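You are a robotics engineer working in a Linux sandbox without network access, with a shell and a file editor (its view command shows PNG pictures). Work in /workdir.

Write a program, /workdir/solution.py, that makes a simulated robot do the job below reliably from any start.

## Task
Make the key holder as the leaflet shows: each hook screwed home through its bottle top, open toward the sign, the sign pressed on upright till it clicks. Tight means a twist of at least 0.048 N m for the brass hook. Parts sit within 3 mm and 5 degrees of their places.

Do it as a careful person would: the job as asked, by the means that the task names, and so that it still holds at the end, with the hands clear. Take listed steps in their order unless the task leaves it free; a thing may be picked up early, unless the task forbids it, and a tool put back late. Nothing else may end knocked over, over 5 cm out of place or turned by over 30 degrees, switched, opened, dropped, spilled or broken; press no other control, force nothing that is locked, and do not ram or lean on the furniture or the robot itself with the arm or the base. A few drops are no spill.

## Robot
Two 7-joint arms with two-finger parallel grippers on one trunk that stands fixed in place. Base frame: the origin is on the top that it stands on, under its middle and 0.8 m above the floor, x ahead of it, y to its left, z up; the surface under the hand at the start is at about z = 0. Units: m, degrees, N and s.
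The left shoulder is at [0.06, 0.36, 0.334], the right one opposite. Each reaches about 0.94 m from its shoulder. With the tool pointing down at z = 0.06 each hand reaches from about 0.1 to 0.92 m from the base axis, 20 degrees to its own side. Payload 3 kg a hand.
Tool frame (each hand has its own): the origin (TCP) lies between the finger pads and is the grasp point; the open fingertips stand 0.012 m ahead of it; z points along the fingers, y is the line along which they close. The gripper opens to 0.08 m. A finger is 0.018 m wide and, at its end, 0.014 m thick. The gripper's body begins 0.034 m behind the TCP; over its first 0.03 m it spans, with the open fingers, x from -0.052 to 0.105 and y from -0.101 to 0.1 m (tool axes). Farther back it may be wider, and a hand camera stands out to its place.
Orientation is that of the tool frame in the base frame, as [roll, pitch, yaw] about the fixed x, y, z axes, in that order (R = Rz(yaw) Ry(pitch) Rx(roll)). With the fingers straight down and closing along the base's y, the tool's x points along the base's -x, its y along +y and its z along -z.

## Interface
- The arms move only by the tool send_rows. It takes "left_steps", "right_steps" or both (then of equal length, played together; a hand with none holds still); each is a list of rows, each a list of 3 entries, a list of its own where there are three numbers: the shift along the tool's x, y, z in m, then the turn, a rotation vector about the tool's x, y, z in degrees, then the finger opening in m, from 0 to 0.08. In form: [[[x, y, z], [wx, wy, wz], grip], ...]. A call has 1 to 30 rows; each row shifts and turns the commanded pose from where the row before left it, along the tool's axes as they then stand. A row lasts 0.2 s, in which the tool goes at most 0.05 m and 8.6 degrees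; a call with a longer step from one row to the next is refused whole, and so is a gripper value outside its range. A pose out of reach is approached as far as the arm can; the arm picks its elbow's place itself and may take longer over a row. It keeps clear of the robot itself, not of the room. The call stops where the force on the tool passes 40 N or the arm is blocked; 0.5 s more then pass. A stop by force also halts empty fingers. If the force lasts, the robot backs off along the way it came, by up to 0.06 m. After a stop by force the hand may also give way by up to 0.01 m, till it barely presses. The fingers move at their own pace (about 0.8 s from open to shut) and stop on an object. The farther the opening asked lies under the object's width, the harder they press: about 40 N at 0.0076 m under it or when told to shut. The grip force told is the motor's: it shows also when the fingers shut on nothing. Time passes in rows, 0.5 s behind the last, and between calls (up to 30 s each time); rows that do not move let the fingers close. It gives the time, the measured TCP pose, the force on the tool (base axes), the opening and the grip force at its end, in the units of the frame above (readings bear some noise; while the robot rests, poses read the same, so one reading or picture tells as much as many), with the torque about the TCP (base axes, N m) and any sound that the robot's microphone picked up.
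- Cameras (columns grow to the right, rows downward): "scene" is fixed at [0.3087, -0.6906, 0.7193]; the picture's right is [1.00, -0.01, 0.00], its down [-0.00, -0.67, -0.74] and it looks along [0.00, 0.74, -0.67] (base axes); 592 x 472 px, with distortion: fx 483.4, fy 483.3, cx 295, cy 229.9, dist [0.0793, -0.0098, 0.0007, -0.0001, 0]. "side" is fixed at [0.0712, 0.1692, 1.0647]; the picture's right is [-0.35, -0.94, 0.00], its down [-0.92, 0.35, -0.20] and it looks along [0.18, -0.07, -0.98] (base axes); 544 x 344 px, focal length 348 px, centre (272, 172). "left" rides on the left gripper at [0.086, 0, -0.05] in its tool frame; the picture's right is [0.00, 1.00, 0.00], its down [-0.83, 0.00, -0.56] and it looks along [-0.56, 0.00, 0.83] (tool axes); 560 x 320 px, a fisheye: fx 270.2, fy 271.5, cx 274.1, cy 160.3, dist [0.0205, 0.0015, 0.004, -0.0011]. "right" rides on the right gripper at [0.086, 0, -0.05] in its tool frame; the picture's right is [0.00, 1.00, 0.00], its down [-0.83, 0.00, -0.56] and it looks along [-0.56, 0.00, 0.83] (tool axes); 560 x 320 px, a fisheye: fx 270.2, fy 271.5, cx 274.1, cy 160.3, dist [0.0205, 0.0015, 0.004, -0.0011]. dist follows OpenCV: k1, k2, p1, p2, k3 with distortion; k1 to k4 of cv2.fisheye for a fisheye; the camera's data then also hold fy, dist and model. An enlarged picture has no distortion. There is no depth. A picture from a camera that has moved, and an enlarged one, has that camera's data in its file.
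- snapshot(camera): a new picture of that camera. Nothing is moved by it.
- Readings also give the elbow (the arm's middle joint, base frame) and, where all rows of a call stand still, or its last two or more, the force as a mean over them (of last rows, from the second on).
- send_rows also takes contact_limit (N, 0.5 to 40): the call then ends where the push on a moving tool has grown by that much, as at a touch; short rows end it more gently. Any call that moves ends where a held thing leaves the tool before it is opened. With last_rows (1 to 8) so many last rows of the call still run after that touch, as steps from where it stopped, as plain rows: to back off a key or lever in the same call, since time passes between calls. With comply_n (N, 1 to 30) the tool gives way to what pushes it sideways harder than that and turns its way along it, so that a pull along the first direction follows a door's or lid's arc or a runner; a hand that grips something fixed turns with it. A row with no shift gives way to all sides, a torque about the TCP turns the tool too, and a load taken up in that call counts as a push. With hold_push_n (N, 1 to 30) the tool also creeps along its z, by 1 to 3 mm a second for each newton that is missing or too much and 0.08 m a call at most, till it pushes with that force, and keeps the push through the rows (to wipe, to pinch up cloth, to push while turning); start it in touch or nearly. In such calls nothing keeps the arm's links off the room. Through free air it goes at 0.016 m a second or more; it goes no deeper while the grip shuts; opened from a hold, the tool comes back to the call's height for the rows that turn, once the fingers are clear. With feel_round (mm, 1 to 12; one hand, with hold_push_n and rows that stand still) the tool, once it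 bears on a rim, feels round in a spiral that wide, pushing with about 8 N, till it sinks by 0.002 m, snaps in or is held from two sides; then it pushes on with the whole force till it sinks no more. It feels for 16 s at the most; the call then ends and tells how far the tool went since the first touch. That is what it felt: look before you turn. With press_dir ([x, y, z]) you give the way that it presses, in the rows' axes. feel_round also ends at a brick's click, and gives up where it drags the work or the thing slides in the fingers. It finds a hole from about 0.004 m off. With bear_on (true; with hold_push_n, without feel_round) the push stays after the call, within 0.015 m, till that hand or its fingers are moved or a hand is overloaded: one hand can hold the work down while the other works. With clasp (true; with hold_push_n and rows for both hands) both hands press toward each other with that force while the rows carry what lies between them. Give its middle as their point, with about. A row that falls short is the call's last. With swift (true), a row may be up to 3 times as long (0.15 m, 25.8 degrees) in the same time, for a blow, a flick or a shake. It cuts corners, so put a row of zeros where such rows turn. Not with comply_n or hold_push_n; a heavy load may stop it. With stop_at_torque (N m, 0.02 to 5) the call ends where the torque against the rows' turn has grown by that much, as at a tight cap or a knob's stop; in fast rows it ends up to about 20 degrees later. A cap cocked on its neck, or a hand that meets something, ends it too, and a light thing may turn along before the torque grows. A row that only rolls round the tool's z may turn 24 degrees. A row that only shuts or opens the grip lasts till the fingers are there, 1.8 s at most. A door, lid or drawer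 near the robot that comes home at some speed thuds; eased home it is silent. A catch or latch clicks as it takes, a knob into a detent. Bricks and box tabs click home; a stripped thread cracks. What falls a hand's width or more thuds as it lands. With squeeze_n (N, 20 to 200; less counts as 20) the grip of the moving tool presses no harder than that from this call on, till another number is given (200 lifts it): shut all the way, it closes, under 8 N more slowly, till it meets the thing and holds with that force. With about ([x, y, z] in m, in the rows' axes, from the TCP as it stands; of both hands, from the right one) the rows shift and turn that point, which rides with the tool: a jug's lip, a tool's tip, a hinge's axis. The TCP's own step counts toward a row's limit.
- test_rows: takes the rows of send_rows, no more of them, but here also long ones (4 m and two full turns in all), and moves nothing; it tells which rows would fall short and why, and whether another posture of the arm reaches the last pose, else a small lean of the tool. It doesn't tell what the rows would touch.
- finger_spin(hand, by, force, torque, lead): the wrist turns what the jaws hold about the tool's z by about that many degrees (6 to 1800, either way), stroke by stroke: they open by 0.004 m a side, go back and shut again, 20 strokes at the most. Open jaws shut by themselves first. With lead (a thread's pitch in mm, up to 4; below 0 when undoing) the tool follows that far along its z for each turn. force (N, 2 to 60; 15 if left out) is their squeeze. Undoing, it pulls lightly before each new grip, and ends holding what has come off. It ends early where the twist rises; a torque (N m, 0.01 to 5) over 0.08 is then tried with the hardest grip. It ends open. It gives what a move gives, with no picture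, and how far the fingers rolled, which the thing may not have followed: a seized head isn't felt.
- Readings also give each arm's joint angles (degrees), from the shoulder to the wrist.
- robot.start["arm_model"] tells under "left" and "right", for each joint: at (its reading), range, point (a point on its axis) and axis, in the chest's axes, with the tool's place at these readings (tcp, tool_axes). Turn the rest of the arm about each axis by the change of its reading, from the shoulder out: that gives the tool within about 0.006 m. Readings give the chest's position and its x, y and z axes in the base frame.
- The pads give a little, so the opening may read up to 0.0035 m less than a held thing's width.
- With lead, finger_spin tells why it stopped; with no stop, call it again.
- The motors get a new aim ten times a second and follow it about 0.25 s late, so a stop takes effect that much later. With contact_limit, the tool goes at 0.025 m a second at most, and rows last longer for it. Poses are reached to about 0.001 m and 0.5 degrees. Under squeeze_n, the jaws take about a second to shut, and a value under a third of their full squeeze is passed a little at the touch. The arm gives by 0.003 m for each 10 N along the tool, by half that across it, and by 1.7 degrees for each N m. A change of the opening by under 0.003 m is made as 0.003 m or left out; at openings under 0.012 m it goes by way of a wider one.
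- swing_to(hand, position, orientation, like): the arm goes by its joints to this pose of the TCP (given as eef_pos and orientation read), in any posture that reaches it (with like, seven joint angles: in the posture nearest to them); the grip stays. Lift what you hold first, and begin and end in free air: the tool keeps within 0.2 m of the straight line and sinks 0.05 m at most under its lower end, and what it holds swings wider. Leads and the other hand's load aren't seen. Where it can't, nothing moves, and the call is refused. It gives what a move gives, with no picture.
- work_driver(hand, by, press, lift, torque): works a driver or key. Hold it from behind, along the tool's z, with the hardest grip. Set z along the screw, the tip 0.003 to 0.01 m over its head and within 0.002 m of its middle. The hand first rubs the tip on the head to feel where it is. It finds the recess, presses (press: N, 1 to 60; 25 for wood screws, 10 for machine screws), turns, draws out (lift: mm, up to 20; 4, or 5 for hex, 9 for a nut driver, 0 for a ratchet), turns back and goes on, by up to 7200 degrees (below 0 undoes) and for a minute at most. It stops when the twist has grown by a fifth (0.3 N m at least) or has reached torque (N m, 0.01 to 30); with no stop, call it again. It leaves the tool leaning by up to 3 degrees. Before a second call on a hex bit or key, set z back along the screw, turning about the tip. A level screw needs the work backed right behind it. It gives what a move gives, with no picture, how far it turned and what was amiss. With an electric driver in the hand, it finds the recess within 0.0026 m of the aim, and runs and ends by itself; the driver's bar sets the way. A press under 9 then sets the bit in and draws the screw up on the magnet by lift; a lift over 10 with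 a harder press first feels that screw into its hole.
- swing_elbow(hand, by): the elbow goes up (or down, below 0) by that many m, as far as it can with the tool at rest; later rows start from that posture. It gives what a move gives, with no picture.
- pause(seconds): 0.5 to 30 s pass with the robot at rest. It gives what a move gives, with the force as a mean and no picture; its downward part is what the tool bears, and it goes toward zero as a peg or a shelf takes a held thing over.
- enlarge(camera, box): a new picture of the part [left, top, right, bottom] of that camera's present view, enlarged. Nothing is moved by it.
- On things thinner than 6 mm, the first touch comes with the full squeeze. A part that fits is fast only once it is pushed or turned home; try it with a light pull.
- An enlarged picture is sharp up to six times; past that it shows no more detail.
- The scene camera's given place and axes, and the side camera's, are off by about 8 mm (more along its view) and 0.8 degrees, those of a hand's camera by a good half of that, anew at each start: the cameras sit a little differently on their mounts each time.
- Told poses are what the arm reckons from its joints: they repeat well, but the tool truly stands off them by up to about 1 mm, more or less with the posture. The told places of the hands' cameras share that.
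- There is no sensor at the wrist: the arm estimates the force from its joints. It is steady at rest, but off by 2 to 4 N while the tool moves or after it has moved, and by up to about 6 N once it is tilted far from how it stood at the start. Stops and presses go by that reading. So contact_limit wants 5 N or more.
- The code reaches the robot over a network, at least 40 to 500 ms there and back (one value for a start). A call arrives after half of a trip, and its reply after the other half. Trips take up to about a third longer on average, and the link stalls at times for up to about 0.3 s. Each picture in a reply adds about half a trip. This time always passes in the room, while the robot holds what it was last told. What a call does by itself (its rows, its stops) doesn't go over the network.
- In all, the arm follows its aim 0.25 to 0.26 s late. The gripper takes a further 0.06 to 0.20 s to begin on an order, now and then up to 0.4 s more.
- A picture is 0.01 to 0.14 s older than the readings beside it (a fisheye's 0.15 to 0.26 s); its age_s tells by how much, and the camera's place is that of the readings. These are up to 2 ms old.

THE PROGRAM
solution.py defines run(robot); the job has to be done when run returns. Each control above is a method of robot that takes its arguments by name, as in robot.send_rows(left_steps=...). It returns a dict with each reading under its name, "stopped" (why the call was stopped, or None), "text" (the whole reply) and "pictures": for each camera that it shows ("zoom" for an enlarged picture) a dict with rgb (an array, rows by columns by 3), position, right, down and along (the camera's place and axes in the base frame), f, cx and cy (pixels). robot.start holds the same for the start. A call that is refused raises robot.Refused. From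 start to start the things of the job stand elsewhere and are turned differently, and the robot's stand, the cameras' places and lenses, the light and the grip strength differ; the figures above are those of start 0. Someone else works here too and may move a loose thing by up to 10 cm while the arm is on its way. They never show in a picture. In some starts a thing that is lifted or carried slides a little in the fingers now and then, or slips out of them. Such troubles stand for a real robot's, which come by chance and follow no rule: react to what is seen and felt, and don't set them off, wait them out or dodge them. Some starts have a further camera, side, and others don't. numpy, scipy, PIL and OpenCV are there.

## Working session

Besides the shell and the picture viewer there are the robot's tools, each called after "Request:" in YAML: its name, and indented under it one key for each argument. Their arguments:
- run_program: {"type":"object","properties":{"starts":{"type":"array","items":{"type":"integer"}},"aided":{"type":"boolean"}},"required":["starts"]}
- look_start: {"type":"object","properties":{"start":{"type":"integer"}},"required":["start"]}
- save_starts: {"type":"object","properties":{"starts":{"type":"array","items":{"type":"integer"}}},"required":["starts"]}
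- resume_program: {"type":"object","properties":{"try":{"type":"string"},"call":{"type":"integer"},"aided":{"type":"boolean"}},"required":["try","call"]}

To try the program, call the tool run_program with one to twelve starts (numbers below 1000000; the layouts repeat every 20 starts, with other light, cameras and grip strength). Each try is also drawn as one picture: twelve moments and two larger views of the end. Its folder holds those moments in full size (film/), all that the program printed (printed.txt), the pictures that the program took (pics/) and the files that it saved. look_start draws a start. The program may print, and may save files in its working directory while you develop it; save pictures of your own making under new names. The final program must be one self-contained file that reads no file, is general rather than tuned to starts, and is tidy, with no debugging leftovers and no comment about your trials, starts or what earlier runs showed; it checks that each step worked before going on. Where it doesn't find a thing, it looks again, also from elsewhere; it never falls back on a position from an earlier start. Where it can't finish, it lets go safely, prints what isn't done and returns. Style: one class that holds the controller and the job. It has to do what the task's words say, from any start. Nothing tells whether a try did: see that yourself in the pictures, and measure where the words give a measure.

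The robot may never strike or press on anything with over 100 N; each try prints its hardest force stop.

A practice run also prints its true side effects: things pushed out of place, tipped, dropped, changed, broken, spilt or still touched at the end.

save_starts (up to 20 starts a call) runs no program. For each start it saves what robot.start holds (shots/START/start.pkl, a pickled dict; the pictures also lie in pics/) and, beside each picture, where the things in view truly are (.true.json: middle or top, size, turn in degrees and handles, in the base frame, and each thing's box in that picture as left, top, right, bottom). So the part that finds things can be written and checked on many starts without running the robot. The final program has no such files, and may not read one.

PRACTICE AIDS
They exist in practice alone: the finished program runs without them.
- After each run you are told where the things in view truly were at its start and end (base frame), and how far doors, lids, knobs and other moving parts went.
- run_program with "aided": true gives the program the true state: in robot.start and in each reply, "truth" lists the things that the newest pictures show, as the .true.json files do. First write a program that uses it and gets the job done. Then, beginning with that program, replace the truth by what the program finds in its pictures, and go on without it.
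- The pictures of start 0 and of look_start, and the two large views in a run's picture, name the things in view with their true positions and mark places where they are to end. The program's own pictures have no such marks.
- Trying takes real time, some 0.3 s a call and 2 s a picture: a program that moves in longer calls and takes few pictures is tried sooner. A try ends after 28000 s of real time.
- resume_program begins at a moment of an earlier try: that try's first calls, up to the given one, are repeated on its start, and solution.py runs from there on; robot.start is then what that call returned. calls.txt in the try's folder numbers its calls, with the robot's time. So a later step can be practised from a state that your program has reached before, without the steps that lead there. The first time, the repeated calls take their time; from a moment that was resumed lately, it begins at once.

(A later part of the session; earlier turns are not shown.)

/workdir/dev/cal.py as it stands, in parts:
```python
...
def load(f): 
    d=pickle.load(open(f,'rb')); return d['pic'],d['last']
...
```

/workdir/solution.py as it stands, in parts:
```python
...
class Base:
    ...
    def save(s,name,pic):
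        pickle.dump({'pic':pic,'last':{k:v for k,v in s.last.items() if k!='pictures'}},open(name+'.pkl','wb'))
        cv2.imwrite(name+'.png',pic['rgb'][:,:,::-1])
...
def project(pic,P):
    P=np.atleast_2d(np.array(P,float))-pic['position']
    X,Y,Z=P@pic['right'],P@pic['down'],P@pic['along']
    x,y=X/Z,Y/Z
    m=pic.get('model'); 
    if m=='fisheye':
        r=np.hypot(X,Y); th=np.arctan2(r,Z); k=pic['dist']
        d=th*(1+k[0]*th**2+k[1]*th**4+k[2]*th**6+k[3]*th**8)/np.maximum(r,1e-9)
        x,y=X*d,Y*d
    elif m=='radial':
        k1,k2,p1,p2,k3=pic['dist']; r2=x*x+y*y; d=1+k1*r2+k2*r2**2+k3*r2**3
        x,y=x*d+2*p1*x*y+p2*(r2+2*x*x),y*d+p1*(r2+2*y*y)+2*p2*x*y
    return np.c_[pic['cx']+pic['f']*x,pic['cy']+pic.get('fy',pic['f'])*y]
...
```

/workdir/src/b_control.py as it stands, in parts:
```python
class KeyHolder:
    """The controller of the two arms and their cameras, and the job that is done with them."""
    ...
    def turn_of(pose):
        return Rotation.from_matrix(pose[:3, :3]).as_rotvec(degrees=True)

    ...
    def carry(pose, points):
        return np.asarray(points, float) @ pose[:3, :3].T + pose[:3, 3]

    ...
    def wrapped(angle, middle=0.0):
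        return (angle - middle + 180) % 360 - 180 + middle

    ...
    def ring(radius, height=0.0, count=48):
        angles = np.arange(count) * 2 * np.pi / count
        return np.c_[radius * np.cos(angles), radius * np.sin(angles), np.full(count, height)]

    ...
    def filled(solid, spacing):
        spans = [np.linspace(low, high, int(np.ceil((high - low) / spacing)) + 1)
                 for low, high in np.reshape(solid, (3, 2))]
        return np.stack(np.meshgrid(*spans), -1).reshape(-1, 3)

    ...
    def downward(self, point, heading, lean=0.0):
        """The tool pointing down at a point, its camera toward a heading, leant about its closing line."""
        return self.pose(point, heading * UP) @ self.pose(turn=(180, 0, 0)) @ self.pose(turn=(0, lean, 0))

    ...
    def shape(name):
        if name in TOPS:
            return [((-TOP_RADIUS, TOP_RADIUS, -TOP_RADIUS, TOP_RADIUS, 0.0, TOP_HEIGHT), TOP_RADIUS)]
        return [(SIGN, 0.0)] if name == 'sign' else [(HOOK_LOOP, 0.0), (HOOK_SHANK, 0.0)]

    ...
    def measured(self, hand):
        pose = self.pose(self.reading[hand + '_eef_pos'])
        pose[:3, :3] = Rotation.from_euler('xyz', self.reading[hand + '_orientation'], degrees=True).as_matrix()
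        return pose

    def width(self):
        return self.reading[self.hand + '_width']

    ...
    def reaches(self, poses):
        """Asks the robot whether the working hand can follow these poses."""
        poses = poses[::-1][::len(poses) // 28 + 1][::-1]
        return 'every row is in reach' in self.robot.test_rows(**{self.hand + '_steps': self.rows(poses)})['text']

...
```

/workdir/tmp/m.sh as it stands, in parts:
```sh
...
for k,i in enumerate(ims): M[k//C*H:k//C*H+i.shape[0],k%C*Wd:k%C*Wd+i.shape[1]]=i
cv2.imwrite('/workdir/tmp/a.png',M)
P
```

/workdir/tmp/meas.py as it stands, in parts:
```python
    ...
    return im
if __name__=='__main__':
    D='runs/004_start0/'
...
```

```bash
cd /workdir && cat > src/c_camera.py <<'P'
    # ---- Cameras ----

    @staticmethod
    def told_camera(picture):
        pose = np.eye(4)
        pose[:3, :3] = Rotation.from_matrix(np.c_[picture['right'], picture['down'], picture['along']]).as_matrix()
        pose[:3, 3] = picture['position']
        return pose

    def project(self, picture, points):
        x, y, z = np.moveaxis(self.carry(np.linalg.inv(picture['eye']), points), -1, 0)
        if picture.get('model') == 'fisheye':
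            aside = np.maximum(np.hypot(x, y), 1e-9)
            angle = np.arctan2(aside, z)
            scale = angle * (1 + sum(k * angle ** (2 * n + 2) for n, k in enumerate(picture['dist']))) / aside
        else:
            scale = 1 / np.maximum(z, 1e-3)
        return np.stack([picture['cx'] + picture['f'] * scale * x,
                         picture['cy'] + picture.get('fy', picture['f']) * scale * y], -1)

    @staticmethod
    def sight(picture, pixel):
        """The direction in which a pixel of an enlarged picture looks."""
        ray = picture['eye'][:3, :3] @ (pixel[0] - picture['cx'], pixel[1] - picture['cy'], picture['f'])
        return ray / np.linalg.norm(ray)

    @staticmethod
    def pixels_per_metre(picture, point):
        return picture['f'] / np.linalg.norm(point - picture['eye'][:3, 3])

    @staticmethod
    def sample(image, pixels):
        pixels = np.asarray(pixels, np.float32)
        return cv2.remap(image, pixels[..., 0], pixels[..., 1], cv2.INTER_LINEAR)

    def photo(self, points=None):
        """A picture of the working hand's camera: all its view, or the part round some points, enlarged."""
        hand = self.hand
        if points is None:
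            reply = self.robot.snapshot(camera=hand)
            picture = reply['pictures'][hand]
        else:
            eye = self.measured(hand) @ self.mount[hand] @ self.mount_error[hand]
            pixels = self.project({**self.lens[hand], 'eye': eye}, points)
            limit = np.array(self.lens[hand]['rgb'].shape[1::-1]) - 1
            side = np.clip(np.ptp(pixels, axis=0).max(), 70, limit.min())
            corner = np.clip((pixels.min(0) + pixels.max(0) - side) / 2, 0, limit - side)
            reply = self.robot.enlarge(camera=hand, box=[int(edge) for edge in (*corner, *(corner + side))])
            picture = reply['pictures']['zoom']
        self.reading.update(reply)
        return {**picture, 'eye': self.told_camera(picture) @ self.mount_error[hand], 'tool': self.measured(hand)}

    def viewpoint(self, hand, target, distance, heading, lean):
        """The pose of the tool from which its camera looks straight at a target."""
        tool = self.downward((0, 0, 0), heading, lean)
        tool[:3, 3] = target - self.carry(tool @ self.mount[hand], (0, 0, distance))
        return tool

    def plan_view(self, picture, frame, size, step):
        """What a picture shows of a frame's xy plane, true to scale, and the place of each of its cells."""
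        xs, ys = (np.arange(-round(side / 2 / step), round(side / 2 / step) + 1) * step for side in size)
        places = self.carry(frame, np.stack([*np.meshgrid(xs, ys), np.zeros((len(ys), len(xs)))], -1))
        shrink = self.pixels_per_metre(picture, frame[:3, 3]) * step
        image = cv2.GaussianBlur(picture['rgb'], (0, 0), shrink / 2) if shrink > 1.5 else picture['rgb']
        return self.sample(image, self.project(picture, places)), places

    def likeness(self, rgb, tint, leniency=0.0):
        """From 0 to 1, how well each pixel has a colour."""
        hue, leeway, least = tint
        hsv = cv2.cvtColor(rgb.astype(np.float32) / 255, cv2.COLOR_RGB2HSV)
        return (np.clip(1.5 - np.abs(self.wrapped(hsv[..., 0] - hue)) / (leeway * (1 + leniency)), 0, 1)
                * np.clip((hsv[..., 1] - least * (1 - leniency / 2)) / 0.15 + 0.5, 0, 1)
                * np.clip(hsv[..., 2] / 0.05 - 1, 0, 1)).astype(np.float32)

    @staticmethod
    def contrast(picture):
        """The picture in colours in which shading counts less than a change of hue."""
        lab = cv2.cvtColor(picture['rgb'].astype(np.float32) / 255, cv2.COLOR_RGB2Lab)
        return lab * np.float32((0.6, 1, 1))

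    def dark_hole(self, picture, point, radius, leeway, tint):
        """The pixel of a dark hole with the tint all round it, within leeway of where a point shows."""
        scale = self.pixels_per_metre(picture, point)
        zoom = 4 / (radius * scale)
        half = int(leeway * scale * zoom) + 10
        steps = np.arange(-half, half + 1) / zoom
        pixels = self.project(picture, point) + np.stack(np.meshgrid(steps, steps), -1)
        image = cv2.GaussianBlur(picture['rgb'], (0, 0), 0.5 / zoom) if zoom < 0.7 else picture['rgb']
        patch = self.sample(image, pixels)
        value = patch.max(2).astype(np.float32)
        smooth, tinted = cv2.GaussianBlur(value, (0, 0), 1.5), self.likeness(patch, tint, 1.0)
        round_about = [np.round(shift[1::-1]).astype(int) for shift in self.ring(8.5, count=12)]
        rim = np.min([np.roll(smooth, shift, (0, 1)) for shift in round_about], 0)
        score = (1 - smooth / (rim + 1)) * np.mean([np.roll(tinted, shift, (0, 1)) for shift in round_about], 0)
        row, column = np.add(np.unravel_index(score[9:-9, 9:-9].argmax(), score[9:-9, 9:-9].shape), 9)
        if score[row, column] < 0.15:
            return None
        near = np.s_[row - 7:row + 8, column - 7:column + 8]
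        depth = (rim[row, column] - value[near]) / (rim[row, column] - smooth[row, column])
        weights = np.clip(2 * depth - 0.4, 0, 1)[..., None]
        return (pixels[near] * weights).sum((0, 1)) / weights.sum()

    # ---- Fitting outlines to pictures ----

    @staticmethod
    def closed(corners):
        return np.stack([corners, np.roll(corners, -1, 0)], 1)

    def silhouette(self, picture, pose, profile):
        """The outline, in its own frame, of a turned part with a profile of (radius, height)."""
        points = np.vstack([self.ring(radius, height) for radius, height in profile])
        pixels = self.project(picture, self.carry(pose, points)).astype(np.float32)
        return self.closed(points[cv2.convexHull(pixels, returnPoints=False)[:, 0]])

    def in_view(self, picture, points):
        """Which points lie inside the picture and clear of the fingers in it."""
        pixels = self.project(picture, points)
        size = picture['rgb'].shape[1::-1]
        covered = np.zeros(size[::-1], np.uint8)
        half = self.width() / 2 - MM
        for side in (1, -1):
            for solid in ((-0.0095, 0.0095, half, half + 0.017, -0.008, FINGERTIP + MM),
                          (-0.011, 0.011, half + 0.002, half + 0.028, -0.034, -0.006)):
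                corners = self.project(picture, self.carry(picture['tool'], self.filled(solid, 1) * (1, side, 1)))
                cv2.fillConvexPoly(covered, cv2.convexHull(corners.astype(np.int32)), 1)
        return np.all((pixels > 3) & (pixels < np.subtract(size, 4)), 1) & (self.sample(covered, pixels[None])[0] == 0)

    def edges(self, picture, image, points, tangents, reach):
        """Across the outline at each point, the strongest edge within reach: its pixel, normal and strength."""
        pixels = self.project(picture, points)
        along = self.project(picture, points + 0.1 * MM * tangents) - pixels
        along /= np.linalg.norm(along, axis=1, keepdims=True) + 1e-9
        normals = along[:, ::-1] * (1, -1)
        offsets = np.arange(-np.ceil(2 * reach) - 2, np.ceil(2 * reach) + 3) / 2
        across = pixels[:, None] + offsets[:, None] * normals[:, None]
        profiles = np.mean([self.sample(image, across + slide * along[:, None]) for slide in (-1.5, 0, 1.5)], 0)
        slopes = np.linalg.norm(profiles[:, 2:] - profiles[:, :-2], axis=2)
        best = (slopes * (1 - 0.4 * (offsets[1:-1] / offsets[-1]) ** 2))[:, 1:-1].argmax(1) + 1
        before, peak, after = (slopes[np.arange(len(best)), best + shift] for shift in (-1, 0, 1))
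        between = np.clip((after - before) / (2 * np.maximum(2 * peak - before - after, 1e-6)), -1, 1)
        return pixels + (offsets[best + 1] + between / 2)[:, None] * normals, normals, peak

    def fit(self, picture, guess, outline, slack, reaches, start=None):
        """The pose at which a part's outline lies on the picture's edges, and the share of it that does.

        Slack tells how far the pose may be off the guess: in mm along its axes and in degrees about them.
        """
        image = cv2.GaussianBlur(self.contrast(picture), (0, 0), 0.8)
        step = self.between(guess, guess if start is None else start)
        change, slack = np.r_[step[:3, 3] / MM, self.turn_of(step)], np.array(slack, float)
        scale = self.pixels_per_metre(picture, guess[:3, 3]) * MM
        noise = max(0.12 * scale, 0.35)

        def placed(change):
            return guess @ self.pose(change[:3] * MM, change[3:])

        for reach in reaches:
            points, tangents = [], []
            for first, last in outline(placed(change)):
                length = np.linalg.norm(last - first)
                count = int(np.ceil(length / (2 * MM)))
                points += [first + (last - first) * (n + 0.5) / count for n in range(count)]
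                tangents += [(last - first) / max(length, 1e-9)] * count
            seen = self.in_view(picture, self.carry(placed(change), points))
            if seen.sum() < 0.3 * len(seen):
                return guess, 0.0
            points, tangents = np.array(points)[seen], np.array(tangents)[seen] @ placed(change)[:3, :3].T
            found, normals, strength = self.edges(picture, image, self.carry(placed(change), points), tangents,
                                                  reach * scale)
            trust = np.clip(strength / np.median(strength), 0, 1) * 20 / len(points)

            def misses(change):
                return np.sum((self.project(picture, self.carry(placed(change), points)) - found) * normals, 1) / noise

            for _ in range(3):
                miss = misses(change)
                slopes = np.array([(misses(change + nudge) - miss) / 0.01 for nudge in 0.01 * np.eye(6)])
                weighted = slopes * trust / (1 + (miss / max(1.5, reach * scale / noise / 3)) ** 2)
                change = change - np.linalg.solve(weighted @ slopes.T + np.diag(slack ** -2),
                                                  weighted @ miss + change / slack ** 2)
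        return placed(change), np.mean((np.abs(misses(change)) < 2) & (strength > 0.7))

    def best_of(self, picture, poses, points, tangents, walls):
        """Of many poses, the one that puts most of an outline on edges; a point counts where its wall shows."""
        scale = self.pixels_per_metre(picture, poses[0, :3, 3]) * MM
        image = cv2.GaussianBlur(self.contrast(picture), (0, 0), 0.45 * scale)
        axes = poses[:, :3, :3].transpose(0, 2, 1)
        places = points @ axes + poses[:, None, :3, 3]
        pixels = self.project(picture, places)
        along = self.project(picture, places + MM * tangents @ axes) - pixels
        along /= np.linalg.norm(along, axis=2, keepdims=True) + 1e-9
        down, right = (self.sample(slope, pixels) * scale for slope in np.gradient(image, axis=(0, 1)))
        strength = np.linalg.norm(right * along[..., 1:] - down * along[..., :1], axis=2)
        shown = np.sum((walls @ axes) * (picture['eye'][:3, 3] - places), 2) > 0
        return poses[np.argmax(np.sum(shown * strength / (strength + 6), 1) / (shown.sum(1) + 4))]

    def top_outline(self, picture, pose):
        return np.vstack([self.silhouette(picture, pose, TOP_PROFILE), self.closed(self.ring(TOP_HOLE, TOP_HEIGHT, 16))])

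    def fit_top(self, picture, colour, guess, leeway, tilts, slack):
        """The pose of a top in an enlarged picture: first by its hole, then by its outline. None if it isn't there."""
        face = self.carry(guess, (0, 0, TOP_HEIGHT))
        hole = self.dark_hole(picture, face, TOP_HOLE, leeway, TOPS[colour])
        if hole is None:
            return None
        eye, ray = picture['eye'][:3, 3], self.sight(picture, hole)
        faces = eye + np.outer(np.linalg.norm(face - eye) + np.linspace(-leeway, leeway, 9), ray)
        turns = self.filled((-tilts, tilts, -tilts, tilts, 0, 0), 6)
        turns = np.array([guess @ self.pose(turn=turn) for turn in turns if np.linalg.norm(turn) <= tilts + 4])
        poses = np.repeat(turns, len(faces), 0)
        poses[:, :3, 3] = np.tile(faces, (len(turns), 1)) - TOP_HEIGHT * poses[:, :3, 2]
        circle = self.ring(1.0, count=32)
        start = self.best_of(picture, poses, np.vstack([circle * 0.0146 + 0.0117 * UP, circle * TOP_RADIUS]),
                             np.tile(np.cross(UP, circle), (2, 1)), np.vstack([np.tile(UP, (32, 1)), circle]))
        pose, share = self.fit(picture, guess, lambda pose: self.top_outline(picture, pose), slack,
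                               (1.3, 0.9, 0.6, 0.45), start)
        return pose if share > 0.6 else None

    def fit_seat(self, picture, colour):
        """The frame of a seat's floor from an enlarged picture, or None if it doesn't show."""
        guess = self.seat(colour)
        hole = self.dark_hole(picture, guess[:3, 3], PILOT_RADIUS, 0.005, TEAL)
        if hole is None:
            return None
        eye, ray = picture['eye'][:3, 3], self.sight(picture, hole)
        guess[:3, 3] = eye + ray * (guess[2, 3] - eye[2]) / ray[2]
        outline = np.vstack([self.closed(self.ring(PILOT_RADIUS, 0.0, 24)),
                             self.closed(self.ring(SEAT_RADIUS, PLAQUE[5] - SEAT_FLOOR))])
        return self.fit(picture, guess, lambda pose: outline, (1, 1, 0.5, 0.05, 0.05, 0.01), (0.5, 0.35, 0.3))[0]

P
cat > dev/tools.py <<'P'
"""offline helpers: build, fake robot, drawing"""
import sys,glob,pickle,json,importlib.util,numpy as np,cv2,os
def build(dev=None,out='solution.py'):
    t=''.join(open(f).read() for f in sorted(glob.glob('/workdir/src/[a-z]_*.py')))
    if dev is not None: t+='\n\n'+dev+'\n'+open('/workdir/dev/wrap.py').read()
    open('/workdir/'+out,'w').write(t)
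def module():
    build(out='tmp/main.py'); s=importlib.util.spec_from_file_location('main','/workdir/tmp/main.py'); m=importlib.util.module_from_spec(s); s.loader.exec_module(m); return m
class Fake:
    class Refused(Exception): pass
    def __init__(s,n=0): s.start=pickle.load(open(f'/workdir/shots/{n}/start.pkl','rb'))
    def test_rows(s,**k): return {'text':'every row is in reach'}
def draw(k,pic,pose,segs,im=None,col=(255,0,255),up=1):
    if im is None: im=cv2.resize(pic['rgb'][:,:,::-1],None,fx=up,fy=up,interpolation=cv2.INTER_CUBIC)
    for a,b in segs:
        P=k.project(pic,k.carry(pose,np.linspace(a,b,max(2,int(np.linalg.norm(b-a)/0.002)))[:-1]))
        for p in (P+0.5)*up-0.5: cv2.circle(im,tuple(int(v) for v in np.round(p*16)),16,col,-1,cv2.LINE_AA,4)
    return im
def mont(ims,cols,w,out='/workdir/tmp/a.png',labels=None,flip=True):
    ims=[cv2.resize(i[::-1,::-1] if flip else i,(w,int(i.shape[0]*w/i.shape[1])),interpolation=cv2.INTER_AREA) for i in ims]
    H=max(i.shape[0] for i in ims); R=(len(ims)+cols-1)//cols; M=np.zeros((R*H,cols*w,3),np.uint8)
    for n,i in enumerate(ims):
        if labels: cv2.putText(i,labels[n],(3,14),0,0.45,(0,0,0),3); cv2.putText(i,labels[n],(3,14),0,0.45,(255,255,255),1)
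        M[n//cols*H:n//cols*H+i.shape[0],n%cols*w:n%cols*w+w]=i
    cv2.imwrite(out,M)
if __name__=='__main__': build(sys.argv[1] if len(sys.argv)>1 else None)
P
cat > tmp/t1.py <<'P'
import sys; sys.path.insert(0,'dev')
from tools import *
m=module(); k=m.KeyHolder(Fake()); k.hand='left'
c=np.load('tmp/c0.npy'); E=k.pose(c[:3],np.degrees(c[3:]))
def ld(f):
    d=pickle.load(open(f,'rb')); k.reading.update(d['last']); p=d['pic']; return {**p,'eye':k.told_camera(p)@E,'tool':k.measured('left')}
k.seat=lambda c:k.pose((0.273,{'b':-0.14,'r':0.16,'o':0.085,'y':0.01,'g':-0.065}[c[0]],0.023))
ims=[];import time
for f,col,g in [('004_start0/orange','orange',(0.335,0.367,0.009)),('006_start0/heldz','blue',None),('006_start0/above','blue',None),('006_start0/in','blue',None),('006_start0/seated','blue',(0.273,-0.14,0.023)),('006_start0/over','blue',(0.273,-0.14,0.023))]:
    p=ld('runs/'+f+'.pkl'); t=time.time()
    if g: guess=k.pose(g); r=k.fit_top(p,col,guess,0.012,45,(20,20,20,40,40,0.01))
    else: guess=p['tool']@k.pose((0,0,0.017),(180,0,0)); r=k.fit_top(p,col,guess,0.006,15,(5,5,5,10,10,0.01))
    if r is None: print(f,None); ims.append(p['rgb'][:,:,::-1]); continue
    d=k.between(guess,r); print(f,np.round(d[:3,3]*1e3,2),np.round(k.turn_of(d),1),time.time()-t)
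    ims.append(draw(k,p,r,k.top_outline(p,r)))
p=ld('runs/004_start0/seat.pkl'); r=k.fit_seat(p,'red'); print(r[:3,3]); ims.append(draw(k,p,r,np.vstack([k.closed(k.ring(0.016,0.004)),k.closed(k.ring(0.0019,0,16))])))
mont(ims,4,480)
P
python3 tmp/t1.py
```

```text
004_start0/orange [ 1.49 -2.53 -3.07] [-28.6  -0.1   0. ] 0.23622345924377441
006_start0/heldz [-0.61 -0.23 -0.26] [-0.3  0.4  0. ] 0.07274293899536133
006_start0/above [-0.93  0.09 -0.25] [-0.3  0.1  0. ] 0.06582355499267578
006_start0/in [-0.96  0.28 -0.33] [-0.3  1.  -0. ] 0.07544255256652832
006_start0/seated [ 1.07 -0.2  -2.19] [ 0.2  0.  -0. ] 0.1252744197845459
006_start0/over [ 0.21 -0.38 -0.95] [-0.2  0.6 -0. ] 0.12848758697509766
[0.27254866 0.15976641 0.02347567]
```

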